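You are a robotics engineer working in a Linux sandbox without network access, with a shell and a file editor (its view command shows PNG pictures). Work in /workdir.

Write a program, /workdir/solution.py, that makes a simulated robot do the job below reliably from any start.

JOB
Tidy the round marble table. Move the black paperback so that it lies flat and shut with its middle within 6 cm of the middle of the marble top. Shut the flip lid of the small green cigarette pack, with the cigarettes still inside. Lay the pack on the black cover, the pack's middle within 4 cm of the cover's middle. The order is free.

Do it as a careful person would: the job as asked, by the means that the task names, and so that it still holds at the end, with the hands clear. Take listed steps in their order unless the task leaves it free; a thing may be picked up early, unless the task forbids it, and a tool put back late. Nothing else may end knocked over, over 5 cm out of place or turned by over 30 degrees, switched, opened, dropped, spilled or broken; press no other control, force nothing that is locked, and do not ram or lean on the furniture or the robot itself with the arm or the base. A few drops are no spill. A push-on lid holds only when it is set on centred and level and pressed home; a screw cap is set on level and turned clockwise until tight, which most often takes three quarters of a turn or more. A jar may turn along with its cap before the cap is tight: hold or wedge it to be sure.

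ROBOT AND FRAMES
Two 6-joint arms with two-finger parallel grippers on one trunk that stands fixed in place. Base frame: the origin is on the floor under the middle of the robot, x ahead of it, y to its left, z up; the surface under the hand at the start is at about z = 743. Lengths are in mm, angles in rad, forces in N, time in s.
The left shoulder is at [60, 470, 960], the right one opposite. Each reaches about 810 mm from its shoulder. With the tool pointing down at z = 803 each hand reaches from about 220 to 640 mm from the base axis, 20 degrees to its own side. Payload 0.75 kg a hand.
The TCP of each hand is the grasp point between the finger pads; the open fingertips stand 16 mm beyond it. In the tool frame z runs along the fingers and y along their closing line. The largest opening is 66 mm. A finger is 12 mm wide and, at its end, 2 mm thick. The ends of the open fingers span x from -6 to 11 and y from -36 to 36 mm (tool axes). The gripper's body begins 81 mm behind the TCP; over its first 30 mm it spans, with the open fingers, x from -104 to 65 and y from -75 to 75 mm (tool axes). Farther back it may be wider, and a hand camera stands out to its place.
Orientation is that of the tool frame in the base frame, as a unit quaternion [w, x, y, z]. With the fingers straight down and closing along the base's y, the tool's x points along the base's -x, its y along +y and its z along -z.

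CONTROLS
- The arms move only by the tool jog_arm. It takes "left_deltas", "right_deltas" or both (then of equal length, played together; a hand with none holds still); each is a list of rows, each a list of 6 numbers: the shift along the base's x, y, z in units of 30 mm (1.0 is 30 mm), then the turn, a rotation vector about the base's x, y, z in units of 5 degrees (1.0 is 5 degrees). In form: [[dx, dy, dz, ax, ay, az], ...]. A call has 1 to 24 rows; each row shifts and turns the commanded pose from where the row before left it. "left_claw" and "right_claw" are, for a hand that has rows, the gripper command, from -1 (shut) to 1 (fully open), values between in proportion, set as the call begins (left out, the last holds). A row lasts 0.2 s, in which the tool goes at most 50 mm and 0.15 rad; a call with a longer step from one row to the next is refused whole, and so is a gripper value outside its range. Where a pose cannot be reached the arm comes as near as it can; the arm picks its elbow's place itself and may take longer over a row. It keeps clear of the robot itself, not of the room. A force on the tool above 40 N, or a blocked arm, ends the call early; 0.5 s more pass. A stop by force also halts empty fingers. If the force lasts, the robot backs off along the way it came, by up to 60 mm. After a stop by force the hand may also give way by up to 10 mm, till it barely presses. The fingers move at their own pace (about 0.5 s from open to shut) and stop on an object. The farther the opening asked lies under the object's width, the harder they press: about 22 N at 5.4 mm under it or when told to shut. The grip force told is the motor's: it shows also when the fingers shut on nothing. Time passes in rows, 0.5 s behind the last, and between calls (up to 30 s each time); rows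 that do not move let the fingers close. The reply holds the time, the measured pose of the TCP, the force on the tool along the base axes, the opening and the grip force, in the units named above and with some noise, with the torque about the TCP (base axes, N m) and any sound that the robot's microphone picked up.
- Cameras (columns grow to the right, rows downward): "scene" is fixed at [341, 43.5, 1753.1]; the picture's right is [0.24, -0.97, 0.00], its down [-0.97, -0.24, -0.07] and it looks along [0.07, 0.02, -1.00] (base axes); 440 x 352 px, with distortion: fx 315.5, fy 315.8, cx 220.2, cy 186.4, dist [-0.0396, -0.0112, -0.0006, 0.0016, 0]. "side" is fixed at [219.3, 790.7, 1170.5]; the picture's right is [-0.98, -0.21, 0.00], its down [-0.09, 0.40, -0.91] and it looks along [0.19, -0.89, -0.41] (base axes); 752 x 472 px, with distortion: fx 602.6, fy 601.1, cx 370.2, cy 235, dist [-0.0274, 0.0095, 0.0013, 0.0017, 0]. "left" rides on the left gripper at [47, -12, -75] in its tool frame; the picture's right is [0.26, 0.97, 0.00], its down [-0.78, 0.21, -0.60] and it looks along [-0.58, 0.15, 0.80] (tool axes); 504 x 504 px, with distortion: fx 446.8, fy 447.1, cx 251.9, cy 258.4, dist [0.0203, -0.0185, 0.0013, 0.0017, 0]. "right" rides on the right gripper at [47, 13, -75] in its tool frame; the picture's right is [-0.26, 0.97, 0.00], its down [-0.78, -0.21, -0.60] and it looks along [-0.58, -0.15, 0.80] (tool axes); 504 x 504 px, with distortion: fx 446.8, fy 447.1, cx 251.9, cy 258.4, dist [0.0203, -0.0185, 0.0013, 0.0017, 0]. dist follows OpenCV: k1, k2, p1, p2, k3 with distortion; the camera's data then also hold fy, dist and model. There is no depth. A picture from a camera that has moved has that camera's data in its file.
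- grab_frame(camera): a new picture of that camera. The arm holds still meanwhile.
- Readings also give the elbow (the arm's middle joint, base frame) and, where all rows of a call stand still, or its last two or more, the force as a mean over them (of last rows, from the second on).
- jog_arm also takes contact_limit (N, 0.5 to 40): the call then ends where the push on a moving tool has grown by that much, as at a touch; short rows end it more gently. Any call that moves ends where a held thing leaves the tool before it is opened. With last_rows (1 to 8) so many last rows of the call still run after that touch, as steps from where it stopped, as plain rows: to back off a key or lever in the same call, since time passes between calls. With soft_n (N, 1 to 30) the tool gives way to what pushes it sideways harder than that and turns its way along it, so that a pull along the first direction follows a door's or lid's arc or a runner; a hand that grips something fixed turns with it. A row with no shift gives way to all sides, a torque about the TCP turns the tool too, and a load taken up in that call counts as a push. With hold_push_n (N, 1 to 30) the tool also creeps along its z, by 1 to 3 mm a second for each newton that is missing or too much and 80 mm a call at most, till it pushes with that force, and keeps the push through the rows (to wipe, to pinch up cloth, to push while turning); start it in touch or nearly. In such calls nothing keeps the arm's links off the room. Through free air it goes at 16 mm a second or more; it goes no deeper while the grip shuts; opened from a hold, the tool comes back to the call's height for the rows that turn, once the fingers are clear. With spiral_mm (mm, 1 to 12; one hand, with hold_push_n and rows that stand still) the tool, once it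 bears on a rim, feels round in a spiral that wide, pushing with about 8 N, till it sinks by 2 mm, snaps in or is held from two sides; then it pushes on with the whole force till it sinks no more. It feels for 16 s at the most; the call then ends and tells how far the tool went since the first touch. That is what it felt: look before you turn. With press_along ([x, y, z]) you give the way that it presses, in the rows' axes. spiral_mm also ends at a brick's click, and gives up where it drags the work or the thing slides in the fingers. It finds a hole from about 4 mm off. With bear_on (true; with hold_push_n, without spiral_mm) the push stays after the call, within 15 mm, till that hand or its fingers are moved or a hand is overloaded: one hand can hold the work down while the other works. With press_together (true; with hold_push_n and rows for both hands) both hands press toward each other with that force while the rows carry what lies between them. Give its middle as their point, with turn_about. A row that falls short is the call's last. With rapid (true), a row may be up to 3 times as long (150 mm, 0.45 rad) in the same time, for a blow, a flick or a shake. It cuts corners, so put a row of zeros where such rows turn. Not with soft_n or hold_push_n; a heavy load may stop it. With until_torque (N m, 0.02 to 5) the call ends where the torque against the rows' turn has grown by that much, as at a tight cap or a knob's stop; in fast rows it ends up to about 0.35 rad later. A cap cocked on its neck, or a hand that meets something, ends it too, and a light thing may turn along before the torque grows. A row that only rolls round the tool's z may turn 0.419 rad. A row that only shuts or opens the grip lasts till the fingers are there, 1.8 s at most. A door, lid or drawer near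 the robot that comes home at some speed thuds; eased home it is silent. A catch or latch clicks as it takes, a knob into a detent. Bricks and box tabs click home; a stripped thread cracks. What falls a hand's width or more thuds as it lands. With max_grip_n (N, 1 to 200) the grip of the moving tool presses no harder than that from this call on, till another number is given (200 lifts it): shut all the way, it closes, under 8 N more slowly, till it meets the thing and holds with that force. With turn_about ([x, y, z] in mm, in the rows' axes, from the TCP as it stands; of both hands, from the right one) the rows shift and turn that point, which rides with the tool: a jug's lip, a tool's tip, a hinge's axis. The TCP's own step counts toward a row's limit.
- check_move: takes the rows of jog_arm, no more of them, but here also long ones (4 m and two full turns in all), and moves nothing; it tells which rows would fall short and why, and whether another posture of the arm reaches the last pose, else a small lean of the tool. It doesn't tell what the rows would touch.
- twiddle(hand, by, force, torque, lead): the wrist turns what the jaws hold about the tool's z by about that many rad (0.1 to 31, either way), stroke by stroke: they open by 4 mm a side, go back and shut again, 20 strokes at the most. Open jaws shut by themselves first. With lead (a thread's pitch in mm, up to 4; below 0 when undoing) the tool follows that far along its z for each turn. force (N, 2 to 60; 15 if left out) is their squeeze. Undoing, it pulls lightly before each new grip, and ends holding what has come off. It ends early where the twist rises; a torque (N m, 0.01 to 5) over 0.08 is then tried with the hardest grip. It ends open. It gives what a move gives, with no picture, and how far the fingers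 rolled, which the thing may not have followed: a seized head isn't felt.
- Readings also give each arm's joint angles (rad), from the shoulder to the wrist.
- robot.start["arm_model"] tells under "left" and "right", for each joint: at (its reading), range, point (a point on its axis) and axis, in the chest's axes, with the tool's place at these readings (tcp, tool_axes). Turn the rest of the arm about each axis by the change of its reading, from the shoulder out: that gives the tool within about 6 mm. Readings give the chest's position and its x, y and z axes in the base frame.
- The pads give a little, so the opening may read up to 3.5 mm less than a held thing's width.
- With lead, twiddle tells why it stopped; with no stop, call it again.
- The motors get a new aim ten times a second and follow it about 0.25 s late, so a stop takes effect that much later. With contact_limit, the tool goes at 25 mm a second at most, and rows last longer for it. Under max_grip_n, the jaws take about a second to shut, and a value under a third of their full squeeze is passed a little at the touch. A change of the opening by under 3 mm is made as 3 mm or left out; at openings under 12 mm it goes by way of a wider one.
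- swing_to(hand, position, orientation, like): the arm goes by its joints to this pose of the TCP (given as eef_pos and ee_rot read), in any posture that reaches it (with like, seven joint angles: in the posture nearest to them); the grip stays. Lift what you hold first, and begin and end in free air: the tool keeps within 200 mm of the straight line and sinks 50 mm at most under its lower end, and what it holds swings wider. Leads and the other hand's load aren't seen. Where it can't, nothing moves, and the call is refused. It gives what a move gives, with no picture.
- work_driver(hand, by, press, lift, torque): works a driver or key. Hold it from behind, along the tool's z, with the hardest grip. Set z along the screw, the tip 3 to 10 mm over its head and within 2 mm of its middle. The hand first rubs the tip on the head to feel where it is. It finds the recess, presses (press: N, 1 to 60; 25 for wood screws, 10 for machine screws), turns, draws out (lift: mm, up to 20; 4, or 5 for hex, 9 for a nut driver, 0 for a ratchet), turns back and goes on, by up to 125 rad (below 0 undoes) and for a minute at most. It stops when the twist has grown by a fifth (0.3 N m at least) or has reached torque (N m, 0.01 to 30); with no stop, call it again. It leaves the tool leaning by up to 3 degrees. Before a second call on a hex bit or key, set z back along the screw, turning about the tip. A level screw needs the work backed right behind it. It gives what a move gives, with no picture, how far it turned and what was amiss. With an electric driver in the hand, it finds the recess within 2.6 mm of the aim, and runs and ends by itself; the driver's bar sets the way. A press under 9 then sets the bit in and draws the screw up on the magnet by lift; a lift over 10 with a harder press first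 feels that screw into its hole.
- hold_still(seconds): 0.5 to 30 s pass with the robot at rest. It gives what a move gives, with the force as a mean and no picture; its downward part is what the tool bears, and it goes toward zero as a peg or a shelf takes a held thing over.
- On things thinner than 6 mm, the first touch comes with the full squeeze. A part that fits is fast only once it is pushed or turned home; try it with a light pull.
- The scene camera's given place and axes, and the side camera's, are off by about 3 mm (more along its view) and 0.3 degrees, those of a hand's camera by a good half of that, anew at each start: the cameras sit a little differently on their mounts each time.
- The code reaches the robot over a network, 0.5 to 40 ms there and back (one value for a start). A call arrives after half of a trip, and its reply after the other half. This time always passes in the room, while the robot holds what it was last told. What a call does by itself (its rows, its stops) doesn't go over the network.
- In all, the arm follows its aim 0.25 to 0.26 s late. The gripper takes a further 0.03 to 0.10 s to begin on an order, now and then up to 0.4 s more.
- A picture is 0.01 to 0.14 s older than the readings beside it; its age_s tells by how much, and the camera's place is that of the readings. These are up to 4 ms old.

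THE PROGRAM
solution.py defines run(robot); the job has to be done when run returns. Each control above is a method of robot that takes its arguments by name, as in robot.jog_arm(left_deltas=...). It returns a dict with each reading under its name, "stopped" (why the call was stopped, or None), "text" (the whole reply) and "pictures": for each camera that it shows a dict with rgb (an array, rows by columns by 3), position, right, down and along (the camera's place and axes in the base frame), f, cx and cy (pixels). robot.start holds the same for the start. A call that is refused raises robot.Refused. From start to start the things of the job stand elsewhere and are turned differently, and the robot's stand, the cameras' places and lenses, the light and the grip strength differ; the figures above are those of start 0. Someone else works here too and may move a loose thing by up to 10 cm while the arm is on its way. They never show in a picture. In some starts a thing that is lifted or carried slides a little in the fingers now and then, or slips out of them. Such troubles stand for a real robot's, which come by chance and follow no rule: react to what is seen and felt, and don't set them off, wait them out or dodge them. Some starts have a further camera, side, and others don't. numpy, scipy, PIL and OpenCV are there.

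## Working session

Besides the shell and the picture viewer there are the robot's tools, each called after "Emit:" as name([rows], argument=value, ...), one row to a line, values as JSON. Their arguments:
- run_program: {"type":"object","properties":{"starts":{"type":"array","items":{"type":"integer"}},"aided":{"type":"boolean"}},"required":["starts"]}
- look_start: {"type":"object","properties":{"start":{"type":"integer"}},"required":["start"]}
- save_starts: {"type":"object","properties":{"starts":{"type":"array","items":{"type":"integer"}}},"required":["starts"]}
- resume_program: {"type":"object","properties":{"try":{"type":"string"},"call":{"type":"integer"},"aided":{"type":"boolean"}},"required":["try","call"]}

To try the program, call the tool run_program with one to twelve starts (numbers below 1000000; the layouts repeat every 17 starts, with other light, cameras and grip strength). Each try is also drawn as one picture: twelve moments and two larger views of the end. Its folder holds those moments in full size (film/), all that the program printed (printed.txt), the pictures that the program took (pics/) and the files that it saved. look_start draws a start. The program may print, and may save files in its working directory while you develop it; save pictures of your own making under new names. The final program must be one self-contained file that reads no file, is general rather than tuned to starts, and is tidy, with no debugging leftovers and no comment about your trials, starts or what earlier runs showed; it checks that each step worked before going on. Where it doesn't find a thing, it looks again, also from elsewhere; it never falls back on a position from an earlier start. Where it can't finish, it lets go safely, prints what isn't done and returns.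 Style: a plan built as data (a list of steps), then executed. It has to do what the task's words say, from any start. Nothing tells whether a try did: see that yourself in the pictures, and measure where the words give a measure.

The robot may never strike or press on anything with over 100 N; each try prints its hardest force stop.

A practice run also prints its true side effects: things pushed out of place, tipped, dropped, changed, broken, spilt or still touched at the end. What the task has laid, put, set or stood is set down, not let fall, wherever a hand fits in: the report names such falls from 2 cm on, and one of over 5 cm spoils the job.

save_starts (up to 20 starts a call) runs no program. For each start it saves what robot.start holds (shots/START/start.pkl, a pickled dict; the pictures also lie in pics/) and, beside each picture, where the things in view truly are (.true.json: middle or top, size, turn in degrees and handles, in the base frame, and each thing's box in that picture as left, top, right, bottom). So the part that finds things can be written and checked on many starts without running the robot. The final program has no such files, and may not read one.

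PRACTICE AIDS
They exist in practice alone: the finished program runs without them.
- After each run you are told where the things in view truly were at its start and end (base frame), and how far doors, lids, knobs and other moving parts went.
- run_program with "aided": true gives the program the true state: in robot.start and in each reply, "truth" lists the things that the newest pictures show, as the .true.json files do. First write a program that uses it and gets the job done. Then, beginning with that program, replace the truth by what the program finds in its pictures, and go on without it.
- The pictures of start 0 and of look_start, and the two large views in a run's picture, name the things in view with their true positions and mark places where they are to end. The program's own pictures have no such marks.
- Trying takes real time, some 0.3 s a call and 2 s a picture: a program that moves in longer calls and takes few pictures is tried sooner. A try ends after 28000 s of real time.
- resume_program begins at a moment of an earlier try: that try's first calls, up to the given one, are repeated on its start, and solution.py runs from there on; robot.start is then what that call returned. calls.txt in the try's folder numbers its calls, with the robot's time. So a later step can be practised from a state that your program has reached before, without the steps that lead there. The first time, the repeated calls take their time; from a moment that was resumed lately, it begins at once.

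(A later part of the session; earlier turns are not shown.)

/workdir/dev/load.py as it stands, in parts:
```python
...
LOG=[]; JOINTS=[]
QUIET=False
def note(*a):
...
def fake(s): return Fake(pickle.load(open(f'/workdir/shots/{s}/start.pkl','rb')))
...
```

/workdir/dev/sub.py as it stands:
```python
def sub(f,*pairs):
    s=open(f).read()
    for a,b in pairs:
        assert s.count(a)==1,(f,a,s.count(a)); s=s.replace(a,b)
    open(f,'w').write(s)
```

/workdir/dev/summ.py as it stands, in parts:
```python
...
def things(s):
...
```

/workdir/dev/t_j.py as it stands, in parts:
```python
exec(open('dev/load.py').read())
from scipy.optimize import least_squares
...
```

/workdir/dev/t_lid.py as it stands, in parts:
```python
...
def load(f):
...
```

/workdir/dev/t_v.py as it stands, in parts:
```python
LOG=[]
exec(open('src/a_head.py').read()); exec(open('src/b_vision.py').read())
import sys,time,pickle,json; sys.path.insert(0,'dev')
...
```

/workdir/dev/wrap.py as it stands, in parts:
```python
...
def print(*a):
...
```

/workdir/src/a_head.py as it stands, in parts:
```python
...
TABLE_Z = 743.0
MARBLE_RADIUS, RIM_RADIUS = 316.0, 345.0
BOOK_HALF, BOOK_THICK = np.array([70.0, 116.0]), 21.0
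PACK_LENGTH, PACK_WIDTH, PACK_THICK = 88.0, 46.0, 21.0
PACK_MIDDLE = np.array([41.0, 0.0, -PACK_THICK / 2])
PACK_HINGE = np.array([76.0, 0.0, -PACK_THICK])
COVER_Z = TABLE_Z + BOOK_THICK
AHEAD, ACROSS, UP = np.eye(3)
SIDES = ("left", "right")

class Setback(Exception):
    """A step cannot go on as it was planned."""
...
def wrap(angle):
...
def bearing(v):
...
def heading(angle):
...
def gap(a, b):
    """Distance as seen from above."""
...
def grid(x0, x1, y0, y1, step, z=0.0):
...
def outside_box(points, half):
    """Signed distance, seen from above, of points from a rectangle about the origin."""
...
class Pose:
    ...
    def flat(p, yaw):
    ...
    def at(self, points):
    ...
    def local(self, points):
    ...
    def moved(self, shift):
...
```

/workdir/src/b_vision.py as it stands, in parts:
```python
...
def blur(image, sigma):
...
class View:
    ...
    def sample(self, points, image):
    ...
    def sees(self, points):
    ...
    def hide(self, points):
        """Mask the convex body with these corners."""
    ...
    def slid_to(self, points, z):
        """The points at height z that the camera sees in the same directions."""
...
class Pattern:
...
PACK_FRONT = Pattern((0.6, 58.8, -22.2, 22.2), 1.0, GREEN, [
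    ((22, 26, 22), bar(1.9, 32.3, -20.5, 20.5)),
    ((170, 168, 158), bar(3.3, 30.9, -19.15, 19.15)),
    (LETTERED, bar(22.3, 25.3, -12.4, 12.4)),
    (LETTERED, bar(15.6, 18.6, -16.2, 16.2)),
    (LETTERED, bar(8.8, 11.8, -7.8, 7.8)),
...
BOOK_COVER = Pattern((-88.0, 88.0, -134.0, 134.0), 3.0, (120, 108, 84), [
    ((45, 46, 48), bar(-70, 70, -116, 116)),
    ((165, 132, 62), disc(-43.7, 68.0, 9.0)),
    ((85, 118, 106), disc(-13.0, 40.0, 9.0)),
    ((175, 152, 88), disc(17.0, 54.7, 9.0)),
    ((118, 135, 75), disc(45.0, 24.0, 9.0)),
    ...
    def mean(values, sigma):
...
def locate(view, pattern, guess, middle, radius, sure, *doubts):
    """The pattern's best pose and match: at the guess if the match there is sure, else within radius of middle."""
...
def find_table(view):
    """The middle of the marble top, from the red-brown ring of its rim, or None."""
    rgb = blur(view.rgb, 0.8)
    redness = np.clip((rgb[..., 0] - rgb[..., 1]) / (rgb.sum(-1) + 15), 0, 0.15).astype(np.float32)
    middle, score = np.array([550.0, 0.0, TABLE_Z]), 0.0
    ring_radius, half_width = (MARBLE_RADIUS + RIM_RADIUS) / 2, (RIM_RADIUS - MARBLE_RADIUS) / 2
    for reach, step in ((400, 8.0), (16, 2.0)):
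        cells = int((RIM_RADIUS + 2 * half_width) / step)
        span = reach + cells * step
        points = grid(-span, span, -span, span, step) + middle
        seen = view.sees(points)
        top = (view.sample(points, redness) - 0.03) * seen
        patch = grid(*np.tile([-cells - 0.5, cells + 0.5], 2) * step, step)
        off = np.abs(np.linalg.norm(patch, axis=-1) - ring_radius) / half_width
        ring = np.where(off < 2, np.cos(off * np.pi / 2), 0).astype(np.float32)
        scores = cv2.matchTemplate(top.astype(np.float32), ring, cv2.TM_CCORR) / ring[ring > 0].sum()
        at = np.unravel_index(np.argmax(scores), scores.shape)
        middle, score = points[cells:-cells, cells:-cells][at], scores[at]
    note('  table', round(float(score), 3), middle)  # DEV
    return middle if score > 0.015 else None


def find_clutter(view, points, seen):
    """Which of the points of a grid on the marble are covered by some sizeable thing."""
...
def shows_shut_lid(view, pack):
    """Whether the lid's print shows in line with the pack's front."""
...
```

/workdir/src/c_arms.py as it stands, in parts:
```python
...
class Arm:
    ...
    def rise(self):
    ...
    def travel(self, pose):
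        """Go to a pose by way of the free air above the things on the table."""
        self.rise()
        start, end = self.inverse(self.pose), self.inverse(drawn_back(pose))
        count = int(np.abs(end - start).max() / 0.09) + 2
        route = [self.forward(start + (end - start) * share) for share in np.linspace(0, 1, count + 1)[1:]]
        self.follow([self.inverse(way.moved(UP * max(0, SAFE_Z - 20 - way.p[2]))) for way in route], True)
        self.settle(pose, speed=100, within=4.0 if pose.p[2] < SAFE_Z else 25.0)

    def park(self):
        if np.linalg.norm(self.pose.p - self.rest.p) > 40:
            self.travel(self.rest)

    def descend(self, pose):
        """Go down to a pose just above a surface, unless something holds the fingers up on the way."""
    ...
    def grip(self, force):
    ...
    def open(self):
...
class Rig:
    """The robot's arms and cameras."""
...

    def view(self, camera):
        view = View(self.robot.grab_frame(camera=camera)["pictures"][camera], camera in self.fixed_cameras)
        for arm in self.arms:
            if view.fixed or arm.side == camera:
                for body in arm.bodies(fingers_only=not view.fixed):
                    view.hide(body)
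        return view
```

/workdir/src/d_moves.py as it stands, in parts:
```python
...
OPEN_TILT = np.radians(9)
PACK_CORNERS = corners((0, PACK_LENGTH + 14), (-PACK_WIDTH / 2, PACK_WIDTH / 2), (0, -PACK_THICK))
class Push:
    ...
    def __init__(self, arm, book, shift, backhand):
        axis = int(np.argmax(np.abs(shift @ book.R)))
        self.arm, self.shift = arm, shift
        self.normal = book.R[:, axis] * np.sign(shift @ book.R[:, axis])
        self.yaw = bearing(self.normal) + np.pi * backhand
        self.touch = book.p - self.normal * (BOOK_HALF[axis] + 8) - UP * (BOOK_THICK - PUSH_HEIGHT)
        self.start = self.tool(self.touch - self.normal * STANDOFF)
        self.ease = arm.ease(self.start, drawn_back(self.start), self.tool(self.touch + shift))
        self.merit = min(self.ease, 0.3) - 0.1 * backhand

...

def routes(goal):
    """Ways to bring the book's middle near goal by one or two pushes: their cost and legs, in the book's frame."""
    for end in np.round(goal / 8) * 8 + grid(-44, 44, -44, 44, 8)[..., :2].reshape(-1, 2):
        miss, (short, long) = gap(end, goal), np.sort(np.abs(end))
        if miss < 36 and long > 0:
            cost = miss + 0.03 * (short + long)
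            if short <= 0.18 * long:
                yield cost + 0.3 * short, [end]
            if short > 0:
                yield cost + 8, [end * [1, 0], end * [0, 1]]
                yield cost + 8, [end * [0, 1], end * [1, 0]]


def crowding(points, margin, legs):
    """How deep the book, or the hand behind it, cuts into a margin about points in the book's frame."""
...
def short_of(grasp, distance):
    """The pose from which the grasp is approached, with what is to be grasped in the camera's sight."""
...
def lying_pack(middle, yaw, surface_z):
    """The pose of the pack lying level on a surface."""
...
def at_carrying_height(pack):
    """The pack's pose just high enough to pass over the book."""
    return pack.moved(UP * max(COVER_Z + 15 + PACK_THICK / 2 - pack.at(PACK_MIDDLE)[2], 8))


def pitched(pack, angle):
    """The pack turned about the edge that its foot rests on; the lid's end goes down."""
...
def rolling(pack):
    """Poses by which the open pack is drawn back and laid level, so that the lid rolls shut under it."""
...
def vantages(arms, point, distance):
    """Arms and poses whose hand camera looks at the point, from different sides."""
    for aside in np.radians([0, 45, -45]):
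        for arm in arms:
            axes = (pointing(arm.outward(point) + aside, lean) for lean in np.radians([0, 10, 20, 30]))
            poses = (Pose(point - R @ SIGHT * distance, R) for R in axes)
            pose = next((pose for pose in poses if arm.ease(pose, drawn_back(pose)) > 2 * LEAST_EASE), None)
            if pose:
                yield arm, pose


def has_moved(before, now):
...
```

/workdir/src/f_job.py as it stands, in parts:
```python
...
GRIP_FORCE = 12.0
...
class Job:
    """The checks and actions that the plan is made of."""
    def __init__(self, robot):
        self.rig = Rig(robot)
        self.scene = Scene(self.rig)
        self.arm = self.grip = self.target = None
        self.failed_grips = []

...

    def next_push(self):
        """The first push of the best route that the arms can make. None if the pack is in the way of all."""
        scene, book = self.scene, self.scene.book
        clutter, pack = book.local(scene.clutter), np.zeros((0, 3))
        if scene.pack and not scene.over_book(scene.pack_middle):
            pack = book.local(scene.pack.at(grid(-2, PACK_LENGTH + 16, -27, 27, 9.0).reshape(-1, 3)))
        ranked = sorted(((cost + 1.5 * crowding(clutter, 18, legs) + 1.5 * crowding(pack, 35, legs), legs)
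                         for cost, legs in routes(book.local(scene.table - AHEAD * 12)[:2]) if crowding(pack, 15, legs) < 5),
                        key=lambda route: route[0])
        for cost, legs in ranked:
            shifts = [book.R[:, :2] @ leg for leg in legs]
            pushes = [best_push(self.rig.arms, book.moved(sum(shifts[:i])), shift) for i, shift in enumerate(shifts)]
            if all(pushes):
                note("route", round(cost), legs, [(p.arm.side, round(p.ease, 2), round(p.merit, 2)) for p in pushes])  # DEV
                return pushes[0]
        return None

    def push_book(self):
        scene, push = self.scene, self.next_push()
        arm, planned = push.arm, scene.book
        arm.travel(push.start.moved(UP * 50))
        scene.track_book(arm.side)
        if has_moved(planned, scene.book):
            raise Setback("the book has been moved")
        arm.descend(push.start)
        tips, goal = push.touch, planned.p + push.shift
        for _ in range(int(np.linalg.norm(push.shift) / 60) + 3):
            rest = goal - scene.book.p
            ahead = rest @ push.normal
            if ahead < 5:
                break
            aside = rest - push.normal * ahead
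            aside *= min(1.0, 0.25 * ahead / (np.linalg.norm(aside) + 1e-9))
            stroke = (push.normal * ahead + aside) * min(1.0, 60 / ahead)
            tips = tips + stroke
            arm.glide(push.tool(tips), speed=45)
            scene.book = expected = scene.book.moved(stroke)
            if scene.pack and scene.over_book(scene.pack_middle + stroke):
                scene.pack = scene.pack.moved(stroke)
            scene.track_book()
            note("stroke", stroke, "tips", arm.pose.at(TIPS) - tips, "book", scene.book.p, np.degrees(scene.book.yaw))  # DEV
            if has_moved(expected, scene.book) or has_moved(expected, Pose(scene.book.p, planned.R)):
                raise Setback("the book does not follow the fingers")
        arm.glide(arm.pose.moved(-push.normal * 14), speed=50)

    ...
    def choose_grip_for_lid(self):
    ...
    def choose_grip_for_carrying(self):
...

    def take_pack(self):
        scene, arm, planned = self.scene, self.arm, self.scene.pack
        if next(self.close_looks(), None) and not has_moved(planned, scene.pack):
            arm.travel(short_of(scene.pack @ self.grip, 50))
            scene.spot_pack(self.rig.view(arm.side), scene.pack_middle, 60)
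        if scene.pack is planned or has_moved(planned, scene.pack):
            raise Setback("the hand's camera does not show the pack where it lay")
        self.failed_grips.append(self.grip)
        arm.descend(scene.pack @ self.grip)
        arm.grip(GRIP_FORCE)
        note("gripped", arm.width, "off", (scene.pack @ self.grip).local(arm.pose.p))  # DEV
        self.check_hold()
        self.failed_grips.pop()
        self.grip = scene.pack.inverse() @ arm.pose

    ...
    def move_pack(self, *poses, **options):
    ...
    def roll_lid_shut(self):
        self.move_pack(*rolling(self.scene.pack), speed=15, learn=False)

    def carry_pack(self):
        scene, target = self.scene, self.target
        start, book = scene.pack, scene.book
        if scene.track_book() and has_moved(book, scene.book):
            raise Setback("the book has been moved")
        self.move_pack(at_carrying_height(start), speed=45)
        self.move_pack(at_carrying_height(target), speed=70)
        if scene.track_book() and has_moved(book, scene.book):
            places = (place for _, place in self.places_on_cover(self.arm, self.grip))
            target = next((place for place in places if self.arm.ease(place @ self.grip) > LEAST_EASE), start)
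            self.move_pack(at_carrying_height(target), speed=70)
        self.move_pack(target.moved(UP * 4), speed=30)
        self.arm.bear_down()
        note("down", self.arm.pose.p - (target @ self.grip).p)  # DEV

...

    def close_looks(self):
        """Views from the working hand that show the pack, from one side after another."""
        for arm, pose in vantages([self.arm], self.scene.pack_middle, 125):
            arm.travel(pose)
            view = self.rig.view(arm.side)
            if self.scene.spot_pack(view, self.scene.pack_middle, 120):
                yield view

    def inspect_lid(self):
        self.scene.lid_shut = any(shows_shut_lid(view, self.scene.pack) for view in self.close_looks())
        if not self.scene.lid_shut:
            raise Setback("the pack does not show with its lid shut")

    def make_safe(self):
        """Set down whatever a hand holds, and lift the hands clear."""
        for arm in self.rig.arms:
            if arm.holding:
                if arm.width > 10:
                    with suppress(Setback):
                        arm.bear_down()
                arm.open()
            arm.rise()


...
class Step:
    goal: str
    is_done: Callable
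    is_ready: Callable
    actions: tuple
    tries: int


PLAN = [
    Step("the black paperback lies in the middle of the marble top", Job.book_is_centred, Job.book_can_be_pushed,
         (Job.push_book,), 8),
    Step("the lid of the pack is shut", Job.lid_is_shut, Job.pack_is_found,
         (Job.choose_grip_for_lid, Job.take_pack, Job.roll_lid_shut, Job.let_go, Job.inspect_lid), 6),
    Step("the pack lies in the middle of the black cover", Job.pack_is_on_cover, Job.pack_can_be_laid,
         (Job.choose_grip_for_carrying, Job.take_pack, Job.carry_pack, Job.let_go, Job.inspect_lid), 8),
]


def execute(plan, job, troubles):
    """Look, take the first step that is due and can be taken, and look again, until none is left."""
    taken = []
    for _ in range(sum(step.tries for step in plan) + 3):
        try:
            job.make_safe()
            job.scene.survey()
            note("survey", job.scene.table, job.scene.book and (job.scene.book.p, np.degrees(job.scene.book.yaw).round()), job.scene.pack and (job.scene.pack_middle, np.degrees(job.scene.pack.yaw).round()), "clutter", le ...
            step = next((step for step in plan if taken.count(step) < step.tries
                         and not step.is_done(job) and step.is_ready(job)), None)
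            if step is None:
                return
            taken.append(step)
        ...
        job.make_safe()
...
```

```bash
cd /workdir; f(){ sed 's/ white.*//; s/\.0\b//g' | cut -c1-130; }; for s in 2 8; do echo == $s; grep -v "view \|> \|locate pack\|route\|table" runs/009_start$s/notes.txt | head -17 | f; done; echo == 3; grep "TRUTH\|down\|gripped" runs/009_start3/notes.txt | tail -12 | f; for s in 2 3 5 6 7 8 9 10; do grep -o "locate [a-z]* [0-9.-]*" runs/009_start$s/notes.txt | awk '{printf "%s%s ",substr($2,1,1),substr($3,3)}'; echo; done; grep -h " jog " runs/009*/notes.txt | f
```

```text
== 2
[   2 #1] TRUTH pack [359, 22, 759] y45 t9 lid 98.9 book [451, 294, 748] y-46
[   8 #5] locate book 0.84 [450.8, 287. , 764. ], [-45.8, -0. , -0. ]
[   8 #5] survey [569. 79. 743.] [450.8, 287. , 764. ], -46 [357.4, 17. , 759.8], 135 clutter 1163
[  21 #10] locate book 0.84 [450.7, 287.4, 764. ], [-45.6, 0. , -0. ]
[  23 #11] TRUTH pack [359, 22, 759] y45 t9 lid 98.9 book [446, 281, 748] y-46
[  23 #11] descend [ 2.6 0.3 16.2]
[  24 #12] TRUTH pack [359, 22, 759] y45 t9 lid 98.9 book [418, 211, 748] y-45
[  24 #12] descend [-1.6 -1.9 3. ]
[  28 #15] locate book 0.88 [416.8, 205.3, 764. ], [-45., 0., 0.]
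[  28 #15] stroke [-42.8 -42. 0. ] tips [ 0.5 1.7 -1.4] book [416.8 205.3 764. ] -44.99
[  28 #15] PRINT Setback: the book does not follow the fingers
[  40 #21] locate book 0.9 [416.7, 205.1, 764. ], [-45.1, -0. , 0. ]
[  40 #21] survey [569. 79. 743.] [416.7, 205.1, 764. ], -45 [357.5, 16.7, 759.8], 134 clutter 1165
[  44 #24] locate book 0.91 [416.3, 205.1, 764. ], [-45.1, 0. , 0. ]
[  46 #25] descend [-0.7 1.1 2.6]
[  47 #26] descend [ 0.9 -1.3 3. ]
[  51 #28] TRUTH pack [359, 22, 759] y45 t9 lid 98.9 book [458, 173, 748] y-43
== 8
[   3 #1] TRUTH pack [359, -48, 759] y45 t9 lid 98.9 book [451, 223, 748] y-46
[   6 #3] locate book 0.84 [448.6, 224.3, 764. ], [-46., -0., 0.]
[   6 #3] survey [567. 17. 743.] [448.6, 224.3, 764. ], -46 [355.9, -46. , 759.8], 136 clutter 1157
[  19 #7] TRUTH pack [359, -48, 759] y45 t9 lid 98.9 book [382, 183, 748] y-45
[  19 #8] locate book 0.75 [380.4, 183.7, 764. ], [-44.8, -0. , 0. ]
[  19 #8] PRINT Setback: the book has been moved
[  30 #13] locate book 0.77 [380.3, 183.8, 764. ], [-45., -0., 0.]
[  30 #13] survey [567. 17. 743.] [380.3, 183.8, 764. ], -45 [355.9, -46.2, 759.8], 135 clutter 1162
[  34 #16] locate book 0.87 [379.6, 184.2, 764. ], [-45.3, 0. , 0. ]
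[  36 #17] descend [-1.3 3.6 1.3]
[  37 #18] descend [-1.8 0.5 1.5]
[  41 #20] TRUTH pack [359, -48, 759] y45 t9 lid 98.9 book [418, 143, 748] y-47
[  41 #21] locate book 0.95 [414.6, 144.9, 764. ], [-47.8, 0. , 0. ]
[  41 #21] stroke [ 42.4 -42.4 0. ] tips [-3.2 1.8 -2.8] book [414.6 144.9 764. ] -47.78
[  43 #22] TRUTH pack [359, -48, 759] y45 t9 lid 98.9 book [462, 99, 748] y-48
[  43 #23] TRUTH pack [359, -48, 759] y45 t9 lid 98.9 book [462, 98, 748] y-48
[  43 #23] locate book 0.95 [459. , 100.6, 764. ], [-48.6, 0. , 0. ]
== 3
[  90 #56] TRUTH pack [359, -50, 759] y45 t9 lid 81.3 book [547, 17, 748] y-44
[  90 #56] gripped 45.1 off [ 0.4 -0.1 1.2]
[  93 #57] TRUTH pack [371, -67, 756] y44 t1 lid 0 book [547, 17, 748] y-44
[  95 #58] TRUTH pack [371, -66, 753] y44 t0 lid -0 book [547, 17, 748] y-44
[ 128 #78] TRUTH pack [372, -66, 754] y44 t0 lid 0 book [547, 17, 748] y-44
[ 128 #78] gripped 45.1 off [3.2 1.1 0. ]
[ 130 #80] TRUTH pack [371, -63, 789] y44 t0 lid 0 book [547, 17, 748] y-44
[ 134 #81] TRUTH pack [551, 1, 783] y47 t0 lid 0 book [547, 17, 748] y-44
[ 135 #83] TRUTH pack [553, 2, 774] y47 t0 lid -0 book [547, 17, 748] y-44
[ 136 #84] TRUTH pack [554, 2, 774] y47 t0 lid -0 book [547, 17, 748] y-44
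[ 137 #85] TRUTH pack [555, 1, 774] y47 t0 lid -0 book [547, 17, 748] y-44
[ 137 #85] down [ 1.8 -1.8 6.1]
p89 b84 b84 b88 p91 b9 b91 b91 b91 b9 b91 p91 b91 p96 p96 p96 p91 b91 p96 p96 b91 b54 b84 p94 p93 b91 
p88 b64 b61 b55 b62 p89 b62 b68 b85 b87 b88 b88 p89 b9 p95 p96 p97 p91 b9 p96 p97 b9 b9 p93 p93 b9 
p92 b68 b74 b79 b77 p92 b76 b76 b89 b91 b91 b89 p91 b9 p97 p97 p97 p91 b9 p97 p96 b9 b88 p96 p93 b9 
p9 b88 b87 b85 b84 p91 b87 b87 b88 p91 b88 b91 b94 b94 b94 b93 p91 b94 p98 p97 p98 p91 b94 p98 p97 b94 b58 b92 p97 p93 b94 
p91 b86 b87 b87 b88 p92 b88 b89 b91 b91 b92 b9 p92 b92 p98 p94 p98 p93 b92 p97 p97 b93 b46 b92 p96 p95 b92 
p88 b84 b75 p89 b77 b87 b95 b95 b95 b96 b96 p89 b95 p97 p96 p96 p89 b95 p96 p97 b95 b49 b7 p96 p9 b95 
p9 b77 b82 b8 b8 p9 b81 b82 b8 p9 b81 b83 b9 b9 b9 b88 p9 b89 p97 p97 p97 p9 b89 p96 p98 b89 b86 p96 p91 b88 
p91 b86 b87 b88 b87 p91 b9 b91 b93 b93 b93 b91 p91 b91 p97 p96 p97 p91 b91 p97 p97 b92 b48 b92 p95 p92 b91 
[ 104 #66] jog left 2 [343.6 -0.3 851.4] F 31 w 65.9
[ 127 #80] jog left 18 [571.3 25.3 802.2] F 32 w 45.2
[ 132 #86] jog left 3 [576.4 22.4 789.4] F 33 w 45.2
[ 132 #86] jog left 11 [509.7 116.1 886.4] F 33 w 65.9
[ 142 #88] jog left 16 [555.8 16. 804.3] F 30 w 44.9
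[ 129 #80] jog left 11 [470.7 91.5 880. ] F 32 w 66
[ 149 #93] jog left 17 [561.1 17.4 805.7] F 30 w 45.1
```

```bash
cd /workdir && cat > src/e_scene.py <<'E'
# ---------------------------------------------------------------- what is known of the table

class Scene:
    """Where the things were last seen. What has not been found is None."""

    def __init__(self, rig):
        self.rig = rig
        self.table = self.book = self.pack = None
        self.clutter = np.zeros((0, 3))
        self.lid_shut = False

    @property
    def pack_middle(self):
        return self.pack.at(PACK_MIDDLE)

    def over_book(self, point):
        return self.book is not None and outside_box(self.book.local(point), BOOK_HALF) < 0

    def spot_pack(self, view, middle, radius):
        doubts = (3.0, 0.1) if view.fixed else (15.0, 0.2)
        height = (COVER_Z if self.over_book(middle) else TABLE_Z) + PACK_THICK + 3
        pose, match = locate(view, PACK_FRONT, self.pack, np.r_[middle[:2], height], radius, 0.85, *doubts, 0.6)
        if not is_credible(pose, match, self.pack, 0.78, 0.84):
            return False
        self.pack = pose
        return True

    def spot_book(self, view, middle, radius):
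        if self.pack:
            view.hide(self.pack.at(PACK_CORNERS))
        doubts = (0.3, 0.003) if view.fixed else (15.0, 0.1)
        pose, match = locate(view, BOOK_COVER, self.book, np.r_[middle[:2], COVER_Z], radius, 0.68, *doubts, 0.4)
        credible = is_credible(pose, match, self.book, 0.48, 0.68)
        if credible or (self.book is None and match > 0.4):
            self.book = Pose.flat(np.r_[pose.p[:2], COVER_Z], pose.yaw)
        return credible

    def track_book(self, *more_cameras):
        cameras = self.rig.fixed_cameras + list(more_cameras)
        return any(self.spot_book(self.rig.view(camera), self.book.p, 130) for camera in cameras)

    def map_clutter(self, view):
        points = grid(-MARBLE_RADIUS, MARBLE_RADIUS, -MARBLE_RADIUS, MARBLE_RADIUS, 5.0) + self.table
        seen = view.sees(points) & (np.linalg.norm(points - self.table, axis=-1) < MARBLE_RADIUS - 10)
        seen &= outside_box(self.book.local(view.slid_to(points, COVER_Z)), BOOK_HALF) > 10
        self.clutter = points[find_clutter(view, points, seen)]

    def outlooks(self, hints):
        """Views, each with the area to search in it: the fixed cameras', then the hands' from place to place."""
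        for camera in self.rig.fixed_cameras:
            yield self.rig.view(camera), None, RIM_RADIUS
        middle = WORK_MIDDLE if self.table is None else self.table
        round_trip = [middle + heading(angle) * 170 for angle in np.radians([180, 120, -120, 60, -60])]
        for place in [pose.p for pose in hints() if pose] + [middle] + round_trip:
            arms = sorted(self.rig.arms, key=lambda arm: gap(arm.shoulder, place))
            for arm, pose in islice(vantages(arms, np.r_[place[:2], COVER_Z], 240), 1):
                arm.travel(pose)
                yield self.rig.view(arm.side), place, 200

    def survey(self):
        """With both arms out of the way, find the things afresh."""
        self.rig.park()
        pack_view = book_view = None
        for view, middle, radius in self.outlooks(lambda: [not book_view and self.book, not pack_view and self.pack]):
            if self.table is None:
                self.table = find_table(view)
            if middle is None:
                middle = WORK_MIDDLE if self.table is None else self.table
            if not pack_view and self.spot_pack(view, middle, radius):
                pack_view = view
            if not book_view and self.spot_book(view, middle, radius):
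                book_view = view
            if pack_view and book_view and self.table is not None:
                break
        if not book_view:
            self.book = None
        elif book_view.fixed and self.table is not None:
            self.map_clutter(book_view)
        self.pack = self.resting_pack(pack_view) if pack_view else None
        self.rig.park()

    def resting_pack(self, view):
        """The pack as seen from afar, set on the surface that lies under it."""
        middle = self.pack.at(PACK_MIDDLE * AHEAD)
        surface = COVER_Z if self.over_book(middle) else TABLE_Z
        if view.fixed:
            middle = view.slid_to(middle, surface + PACK_THICK + (0 if self.lid_shut else 6))
        return pitched(lying_pack(middle, self.pack.yaw, surface), 0.0 if self.lid_shut else -OPEN_TILT)


def is_credible(pose, match, known, fair, good):
    """A fair match confirms the known place; it takes a good one to believe in a new place."""
    return match > good or (match > fair and known is not None and not has_moved(known, pose))
E
python3 - <<'E'
exec(open('dev/sub.py').read())
sub('src/a_head.py',("COVER_Z = TABLE_Z + BOOK_THICK\n","COVER_Z = TABLE_Z + BOOK_THICK\nWORK_MIDDLE = np.array([550.0, 0.0, TABLE_Z])\n"))
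sub('src/b_vision.py',("middle, score = np.array([550.0, 0.0, TABLE_Z]), 0.0","middle, score = WORK_MIDDLE, 0.0"))
sub('src/c_arms.py',('''        """Go to a pose by way of the free air above the things on the table."""
        self.rise()
''','''        """Go to a pose by way of the free air above the things on the table, with the other arm out of the way."""
        if pose is not self.rest:
            self.rig.park(but=self)
        self.rise()
'''),('''    def park(self):
        if np.linalg.norm(self.pose.p - self.rest.p) > 40:
            self.travel(self.rest)

''',''),('''    def view(self, camera):
''','''    def park(self, but=None):
        for arm in self.arms:
            if arm is not but and np.linalg.norm(arm.pose.p - arm.rest.p) > 40:
                arm.travel(arm.rest)

    def view(self, camera):
'''))
sub('src/d_moves.py',('''    for aside in np.radians([0, 45, -45]):
        for arm in arms:
''','''    for arm in arms:
        for aside in np.radians([0, 45, -45]):
'''),('''def routes(goal):
    """Ways to bring the book's middle near goal by one or two pushes: their cost and legs, in the book's frame."""
    for end in np.round(goal / 8) * 8 + grid(-44, 44, -44, 44, 8)[..., :2].reshape(-1, 2):
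        miss, (short, long) = gap(end, goal), np.sort(np.abs(end))
        if miss < 36 and long > 0:
            cost = miss + 0.03 * (short + long)
''','''def routes(book, table):
    """Ways to bring the book near the table's middle by one or two pushes: their cost and legs in the book's frame.

    Best is to end a little on the robot's side of the middle, where both hands reach the cover well.
    """
    middle, best = book.local([table, table - AHEAD * 12])[:, :2]
    for end in np.round(middle / 8) * 8 + grid(-44, 44, -44, 44, 8)[..., :2].reshape(-1, 2):
        short, long = np.sort(np.abs(end))
        if gap(end, middle) < 36 and long > 0:
            cost = gap(end, best) + 0.03 * (short + long)
'''),("COVER_Z + 15 +","COVER_Z + 17 +"))
s=open('src/f_job.py').read()
a=s.index("    def next_push(self):"); b=s.index("        for cost, legs in ranked:")
s=s[:a]+'''    def next_push(self):
        """The first push of the best route that keeps clear of the pack and that the arms can make, or None."""
        scene, book = self.scene, self.scene.book
        clutter, pack = book.local(scene.clutter), np.zeros((0, 3))
        if scene.pack and not scene.over_book(scene.pack_middle):
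            pack = book.local(scene.pack.at(grid(-4, PACK_LENGTH + 12, -27, 27, 9.0).reshape(-1, 3)))
        ranked = sorted(((cost + 1.5 * crowding(clutter, 18, legs) + 0.5 * crowding(pack, 45, legs), legs)
                         for cost, legs in routes(book, scene.table) if crowding(pack, 35, legs) < 3),
                        key=lambda route: route[0])
'''+s[b:]
a=s.index("    def take_pack(self):"); b=s.index("        arm.grip(GRIP_FORCE)")
s=s[:a]+'''    def take_pack(self):
        scene, arm, planned = self.scene, self.arm, self.scene.pack
        self.failed_grips.append(self.grip)
        arm.travel(short_of(planned @ self.grip, 50))
        if not scene.spot_pack(self.rig.view(arm.side), scene.pack_middle, 60) or has_moved(planned, scene.pack):
            raise Setback("the hand's camera does not show the pack where it lay")
        arm.descend(scene.pack @ self.grip)
'''+s[b:]
a=s.index("    def close_looks(self):"); b=s.index("    def make_safe(self):")
s=s[:a]+'''    def close_looks(self):
        """Views of the pack from the hands, from one side after another. Each tells anew whether the lid is shut."""
        scene = self.scene
        for arm, pose in vantages(sorted(self.rig.arms, key=lambda arm: arm is not self.arm), scene.pack_middle, 125):
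            arm.travel(pose)
            view = self.rig.view(arm.side)
            if scene.spot_pack(view, scene.pack_middle, 130):
                scene.lid_shut = shows_shut_lid(view, scene.pack)
                yield view

    def look_at_pack(self):
        if not any(self.close_looks()):
            raise Setback("the hands' cameras do not show the pack")

    def check_lid(self):
        if not any(self.scene.lid_shut for _ in islice(self.close_looks(), 3)):
            raise Setback("the pack does not show with its lid shut")

'''+s[b:]
a=s.index("PLAN = ["); b=s.index("def execute(")
s=s[:a]+'''PLAN = [
    Step("the lid of the pack is shut", Job.lid_is_shut, Job.pack_is_found, tries=6, actions=(
        Job.look_at_pack, Job.choose_grip_for_lid, Job.take_pack, Job.roll_lid_shut, Job.let_go, Job.check_lid)),
    Step("the black paperback lies in the middle of the marble", Job.book_is_centred, Job.book_can_be_pushed, tries=8,
         actions=(Job.reach_behind_book, Job.push_book)),
    Step("the pack lies in the middle of the black cover", Job.pack_is_on_cover, Job.pack_can_be_laid, tries=8, actions=(
        Job.check_lid, Job.choose_grip_for_carrying, Job.take_pack, Job.carry_pack, Job.let_go, Job.check_lid)),
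]


'''+s[b:]
open('src/f_job.py','w').write(s)
sub('src/f_job.py',('''    def push_book(self):
        scene, push = self.scene, self.next_push()
        arm, planned = push.arm, scene.book
        arm.travel(push.start.moved(UP * 50))
        scene.track_book(arm.side)
        if has_moved(planned, scene.book):
            raise Setback("the book has been moved")
        arm.descend(push.start)
        tips, goal = push.touch, planned.p + push.shift
''','''    def check_book(self, expected, *more_cameras):
        if self.scene.track_book(*more_cameras) and has_moved(expected, self.scene.book):
            raise Setback("the book is not where it should be")

    def reach_behind_book(self):
        push = self.push = self.next_push()
        push.arm.travel(push.start.moved(UP * 50))
        self.check_book(push.book, push.arm.side)
        push.arm.descend(push.start)
        self.check_book(push.book)

    def push_book(self):
        """Push in strokes, each aimed anew from where the book is seen."""
        scene, push, arm = self.scene, self.push, self.push.arm
        tips, goal = push.touch, push.book.p + push.shift
'''),('''            scene.book = expected = scene.book.moved(stroke)
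''','''            scene.book = scene.book.moved(stroke)
'''),('''            scene.track_book()
            note("stroke"''','''            self.check_book(Pose(scene.book.p, push.book.R))
            note("stroke"'''),('''            if has_moved(expected, scene.book) or has_moved(expected, Pose(scene.book.p, planned.R)):
                raise Setback("the book does not follow the fingers")
''',''),('''        if scene.track_book() and has_moved(book, scene.book):
            raise Setback("the book has been moved")
''','''        self.check_book(book)
'''),("self.arm = self.grip = self.target = None","self.push = self.arm = self.grip = self.target = None"),
('''        self.move_pack(*rolling(self.scene.pack), speed=15, learn=False)
''','''        if not self.scene.lid_shut:
            self.move_pack(*rolling(self.scene.pack), speed=15, learn=False)
'''),("    actions: tuple\n    tries: int\n","    tries: int\n    actions: tuple\n"))
sub('src/d_moves.py',("self.arm, self.shift = arm, shift","self.arm, self.book, self.shift = arm, book, shift"))
E
cat > dev/t_mc.py <<'E'
exec(open('dev/load.py').read()); QUIET=True
rng=np.random.default_rng(int(sys.argv[1])); res={}
rig=fake(0)
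def box(P,h): return P.at(grid(-h[0],h[0],-h[1],h[1],5.0).reshape(-1,3))
for n in range(int(sys.argv[2])):
    sh=np.array([(0,0,0),(0,71,0),(-35,35,0),(35,35,0)][n%4],float)
    j=Job(rig); sc=j.scene; sc.table=np.array([572,13,743.])+sh
    book=Pose.flat(np.array([451,223,764.])+sh,np.radians(-46)); white=Pose.flat(np.array([729,175,743.])+sh,np.radians(22)); pm=np.array([357,-46,743.])+sh; py=np.radians(135)
    d=heading(rng.uniform(0,7))*rng.uniform(40,100); dy=np.radians(rng.uniform(-20,20)); what=['book','pack','white'][n//4%3]
    if what=='book': book=Pose.flat(book.p+d,book.yaw+dy)
    if what=='white': white=Pose.flat(white.p+d,white.yaw+dy)
    if what=='pack': pm=pm+d; py+=dy
    W=box(white,(71,109))
    if gap(book.p,sc.table)>265 or gap(white.p,sc.table)>265 or gap(pm,sc.table)>290 or outside_box(book.local(W),BOOK_HALF).min()<5: continue
    sc.book=book; sc.clutter=W; sc.pack=pitched(lying_pack(pm,py,TABLE_Z),-OPEN_TILT); seq=''
    try:
      for k in range(8):
        st=next((s for s in PLAN if not s.is_done(j) and s.is_ready(j)),None)
        if st is None: break
        i=PLAN.index(st)
        if i==0: j.choose_grip_for_lid(); sc.pack=lying_pack(j.target.at(PACK_MIDDLE),j.target.yaw,TABLE_Z); sc.lid_shut=True; seq+='S'+j.arm.side[0]
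        if i==1:
            p=j.next_push(); seq+='B'+p.arm.side[0]+('x' if abs(wrap(p.yaw-bearing(p.normal)))>1 else '')
            if sc.over_book(sc.pack_middle): sc.pack=sc.pack.moved(p.shift)
            sc.book=sc.book.moved(p.shift)
        if i==2: j.choose_grip_for_carrying(); sc.pack=j.target; seq+='L'+j.arm.side[0]
    except Setback as e: seq+='!'
    ok=all(s.is_done(j) for s in PLAN); pen=outside_box(sc.book.local(W),BOOK_HALF).min()
    res.setdefault((what,seq,ok),[]).append(pen)
    if not ok: print('FAIL',what,sh,d,round(np.degrees(dy)),seq,round(gap(sc.book.p,sc.table)))
for k,v in sorted(res.items()): print(k,len(v),'least clearance',round(min(v)))
E
time python3 dev/t_mc.py 0 240
```

```text
FAIL pack [35. 35.  0.] [ 96.1 -23.3   0. ] 18 Sl! 242
('book', 'SlBlBlLl', True) 16 least clearance -9
('book', 'SlBlLl', True) 5 least clearance 15
('book', 'SlBlxBlLl', True) 1 least clearance 2
('book', 'SrBlBlLl', True) 10 least clearance -9
('book', 'SrBlLl', True) 2 least clearance 19
('pack', 'Sl!', False) 1 least clearance 42
('pack', 'SlBlBlLl', True) 21 least clearance -20
('pack', 'SlBlBlLlLl', True) 1 least clearance 13
('pack', 'SlLlBlBl', True) 16 least clearance 20
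('pack', 'SrBlBlLl', True) 28 least clearance -10
('pack', 'SrBlBlLr', True) 1 least clearance 20
('pack', 'SrBlBlLrLl', True) 1 least clearance 20
('pack', 'SrLrBlBlLl', True) 1 least clearance -10
('white', 'SlBlBlLl', True) 28 least clearance -47
('white', 'SrBlBlBlLl', True) 1 least clearance -4
('white', 'SrBlBlLl', True) 6 least clearance -47
real	1m24.991s
user	1m24.:00s
sys	0m0.112s
```

Emit:
save_starts(starts=[20,21,22,23,24,25,26,27,28,29,30,31,32,33,34,35,36,37,38,39])

```text
shots/20: start.pkl, pics/000_scene.true.json, pics/000_right.true.json, pics/000_left.true.json, pics/000_side.true.json
shots/21: start.pkl, pics/000_scene.true.json, pics/000_right.true.json, pics/000_left.true.json, pics/000_side.true.json
shots/22: start.pkl, pics/000_scene.true.json, pics/000_right.true.json, pics/000_left.true.json, pics/000_side.true.json
shots/23: start.pkl, pics/000_scene.true.json, pics/000_right.true.json, pics/000_left.true.json, pics/000_side.true.json
shots/24: start.pkl, pics/000_scene.true.json, pics/000_right.true.json, pics/000_left.true.json, pics/000_side.true.json
shots/25: start.pkl, pics/000_scene.true.json, pics/000_right.true.json, pics/000_left.true.json, pics/000_side.true.json
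shots/26: start.pkl, pics/000_scene.true.json, pics/000_right.true.json, pics/000_left.true.json, pics/000_side.true.json
shots/27: start.pkl, pics/000_scene.true.json, pics/000_right.true.json, pics/000_left.true.json, pics/000_side.true.json
shots/28: start.pkl, pics/000_scene.true.json, pics/000_right.true.json, pics/000_left.true.json, pics/000_side.true.json
shots/29: start.pkl, pics/000_scene.true.json, pics/000_right.true.json, pics/000_left.true.json, pics/000_side.true.json
shots/30: start.pkl, pics/000_scene.true.json, pics/000_right.true.json, pics/000_left.true.json, pics/000_side.true.json
shots/31: start.pkl, pics/000_scene.true.json, pics/000_right.true.json, pics/000_left.true.json, pics/000_side.true.json
shots/32: start.pkl, pics/000_scene.true.json, pics/000_right.true.json, pics/000_left.true.json, pics/000_side.true.json
shots/33: start.pkl, pics/000_scene.true.json, pics/000_right.true.json, pics/000_left.true.json, pics/000_side.true.json
shots/34: start.pkl, pics/000_scene.true.json, pics/000_right.true.json, pics/000_left.true.json, pics/000_side.true.json
shots/35: start.pkl, pics/000_scene.true.json, pics/000_right.true.json, pics/000_left.true.json, pics/000_side.true.json
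shots/36: start.pkl, pics/000_scene.true.json, pics/000_right.true.json, pics/000_left.true.json, pics/000_side.true.json
shots/37: start.pkl, pics/000_scene.true.json, pics/000_right.true.json, pics/000_left.true.json, pics/000_side.true.json
shots/38: start.pkl, pics/000_scene.true.json, pics/000_right.true.json, pics/000_left.true.json, pics/000_side.true.json
shots/39: start.pkl, pics/000_scene.true.json, pics/000_right.true.json, pics/000_left.true.json, pics/000_side.true.json
```

```bash
cd /workdir && cat > dev/t_v2.py <<'E'
exec(open('dev/load.py').read()); QUIET=True
prof=[]
for s in list(range(20,40))+[3,13,14,15]:
    rig=Rig(fake(s)); T=things(s); c=np.array(T['round marble top']['top'],float); o=f"{s} {rig.fixed_cameras[1:]}"
    b=np.array(T['black paperback book']['centre'],float); k=np.array(T['cigarette pack']['centre'],float) if 'cigarette pack' in T else c+[-213,-61,16]
    for cam in rig.fixed_cameras:
        v=rig.view(cam); t=find_table(v); sco=LOG[-1][1]
        ring=np.array([[c+heading(a)*330 for a in np.arange(0,6.28,.05)]]); o+=f" |{cam[:2]} vis {v.sees(ring).mean():.1f} t {sco:.3f} {None if t is None else (t-c)[:2].astype(int)}"
        P,m=locate(v,PACK_FRONT,None,c+24*UP,345,.85,3,.1,.6); e=gap(P.at([38,0,-10]),k) if P else -1; o+=f" p {m:.2f}/{e:.0f}"
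        P,m=locate(v,BOOK_COVER,None,c+21*UP,345,.68,.3,.003,.4); e=gap(P.p,b) if P else -1; o+=f" b {m:.2f}/{e:.0f}"
        if cam=='scene' and sco>.08:
            rgb=blur(v.rgb,.8); red=np.clip((rgb[...,0]-rgb[...,1])/(rgb.sum(-1)+15),0,.15).astype(np.float32)
            pts=np.array([[t+heading(a)*r for a in np.arange(0,6.28,.05)] for r in range(300,364,4)]); w=v.sees(pts); prof.append((v.sample(pts,red)*w).sum(1)/w.sum(1))
    print(o)
print(list(range(300,364,4))); print(np.mean(prof,0)*100)
E
time python3 dev/t_v2.py
```

```text
20 ['side'] |sc vis 0.7 t 0.078 [-3 -4] p 0.87/4 b 0.83/5 |si vis 0.9 t 0.077 [ 1 -4] p 0.57/109 b 0.88/3
21 ['side'] |sc vis 0.8 t 0.093 [ 3 -3] p 0.87/6 b 0.79/6 |si vis 1.0 t 0.101 [-1 -9] p 0.56/538 b 0.85/6
22 ['side'] |sc vis 0.7 t 0.073 [-1 -2] p 0.89/3 b 0.83/3 |si vis 1.0 t 0.074 [-3  2] p 0.56/435 b 0.86/1
23 ['side'] |sc vis 0.6 t 0.061 [ 1 -2] p 0.87/4 b 0.84/4 |si vis 0.9 t 0.087 [ 3 -2] p 0.66/126 b 0.87/4
24 ['side'] |sc vis 0.5 t 0.062 [-2  0] p 0.83/0 b 0.80/2 |si vis 1.0 t 0.093 [-8 -6] p 0.56/380 b 0.87/6
25 ['side'] |sc vis 0.9 t 0.082 [-5  2] p 0.88/2 b 0.55/4 |si vis 1.0 t 0.075 [-3 -6] p 0.52/390 b 0.88/6
26 ['side'] |sc vis 0.7 t 0.051 [-9  8] p 0.91/7 b 0.47/60 |si vis 1.0 t 0.086 [-1 -8] p 0.57/374 b 0.86/4
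27 ['side'] |sc vis 0.9 t 0.091 [-5 -2] p 0.84/6 b 0.44/5 |si vis 1.0 t 0.099 [1 8] p 0.55/382 b 0.87/4
28 ['side'] |sc vis 0.7 t 0.074 [-3 -3] p 0.87/3 b 0.83/2 |si vis 1.0 t 0.061 [ 1 -7] p 0.57/387 b 0.78/4
29 ['side'] |sc vis 0.5 t 0.050 [-3 -8] p 0.93/11 b 0.62/13 |si vis 1.0 t 0.081 [-1 -2] p 0.54/388 b 0.84/2
30 ['side'] |sc vis 0.5 t 0.053 [-13  -2] p 0.92/9 b 0.56/7 |si vis 1.0 t 0.073 [1 2] p 0.53/249 b 0.85/2
31 ['side'] |sc vis 0.8 t 0.094 [1 0] p 0.86/4 b 0.84/2 |si vis 0.9 t 0.101 [-5  0] p 0.90/5 b 0.87/3
32 ['side'] |sc vis 0.6 t 0.061 [-5  6] p 0.90/3 b 0.54/2 |si vis 0.9 t 0.083 [1 4] p 0.53/382 b 0.84/5
33 ['side'] |sc vis 0.7 t 0.068 [-6 -2] p 0.86/4 b 0.85/3 |si vis 1.0 t 0.095 [4 2] p 0.88/3 b 0.88/3
34 ['side'] |sc vis 0.5 t 0.047 [-11   2] p 0.92/7 b 0.58/6 |si vis 0.8 t 0.069 [-13   2] p 0.93/9 b 0.87/10
35 ['side'] |sc vis 0.7 t 0.062 [-9 -6] p 0.89/9 b 0.58/10 |si vis 1.0 t 0.084 [ 3 -2] p 0.90/6 b 0.82/6
36 ['side'] |sc vis 0.6 t 0.054 [-1 -1] p 0.91/4 b 0.65/4 |si vis 1.0 t 0.080 [ 5 -5] p 0.53/389 b 0.85/6
37 ['side'] |sc vis 0.8 t 0.095 [ 7 -4] p 0.60/4 b 0.83/10 |si vis 1.0 t 0.080 [  5 -10] p 0.55/491 b 0.85/8
38 ['side'] |sc vis 0.6 t 0.049 [-3 -3] p 0.93/2 b 0.64/6 |si vis 1.0 t 0.054 [ 1 -1] p 0.62/539 b 0.80/4
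39 ['side'] |sc vis 0.7 t 0.048 [-3 10] p 0.86/9 b 0.63/10 |si vis 0.9 t 0.090 [ 1 -2] p 0.88/4 b 0.84/4
3 ['side'] |sc vis 0.5 t 0.044 [-1 -4] p 0.87/6 b 0.67/7 |si vis 1.0 t 0.085 [5 2] p 0.89/7 b 0.87/9
13 ['side'] |sc vis 0.4 t 0.035 [-11   0] p 0.92/7 b 0.53/6 |si vis 0.6 t 0.050 [ 3 -2] p 0.76/41 b 0.83/2
14 ['side'] |sc vis 0.6 t 0.073 [-11  -2] p 0.92/7 b 0.55/6 |si vis 1.0 t 0.086 [ -1 -10] p 0.60/134 b 0.87/4
15 ['side'] |sc vis 0.4 t 0.040 [-3 -4] p 0.92/5 b 0.71/5 |si vis 1.0 t 0.077 [  1 -12] p 0.52/172 b 0.82/8
[300, 304, 308, 312, 316, 320, 324, 328, 332, 336, 340, 344, 348, 352, 356, 360]
[ 1.5  1.6  1.8  3.   7.6 12.2 13.  13.2 13.4 13.6 13.7 13.   8.6  3.2  1.   0.7]
real	2m39.245s
user	2m36.675s
sys	0m2.094s
```

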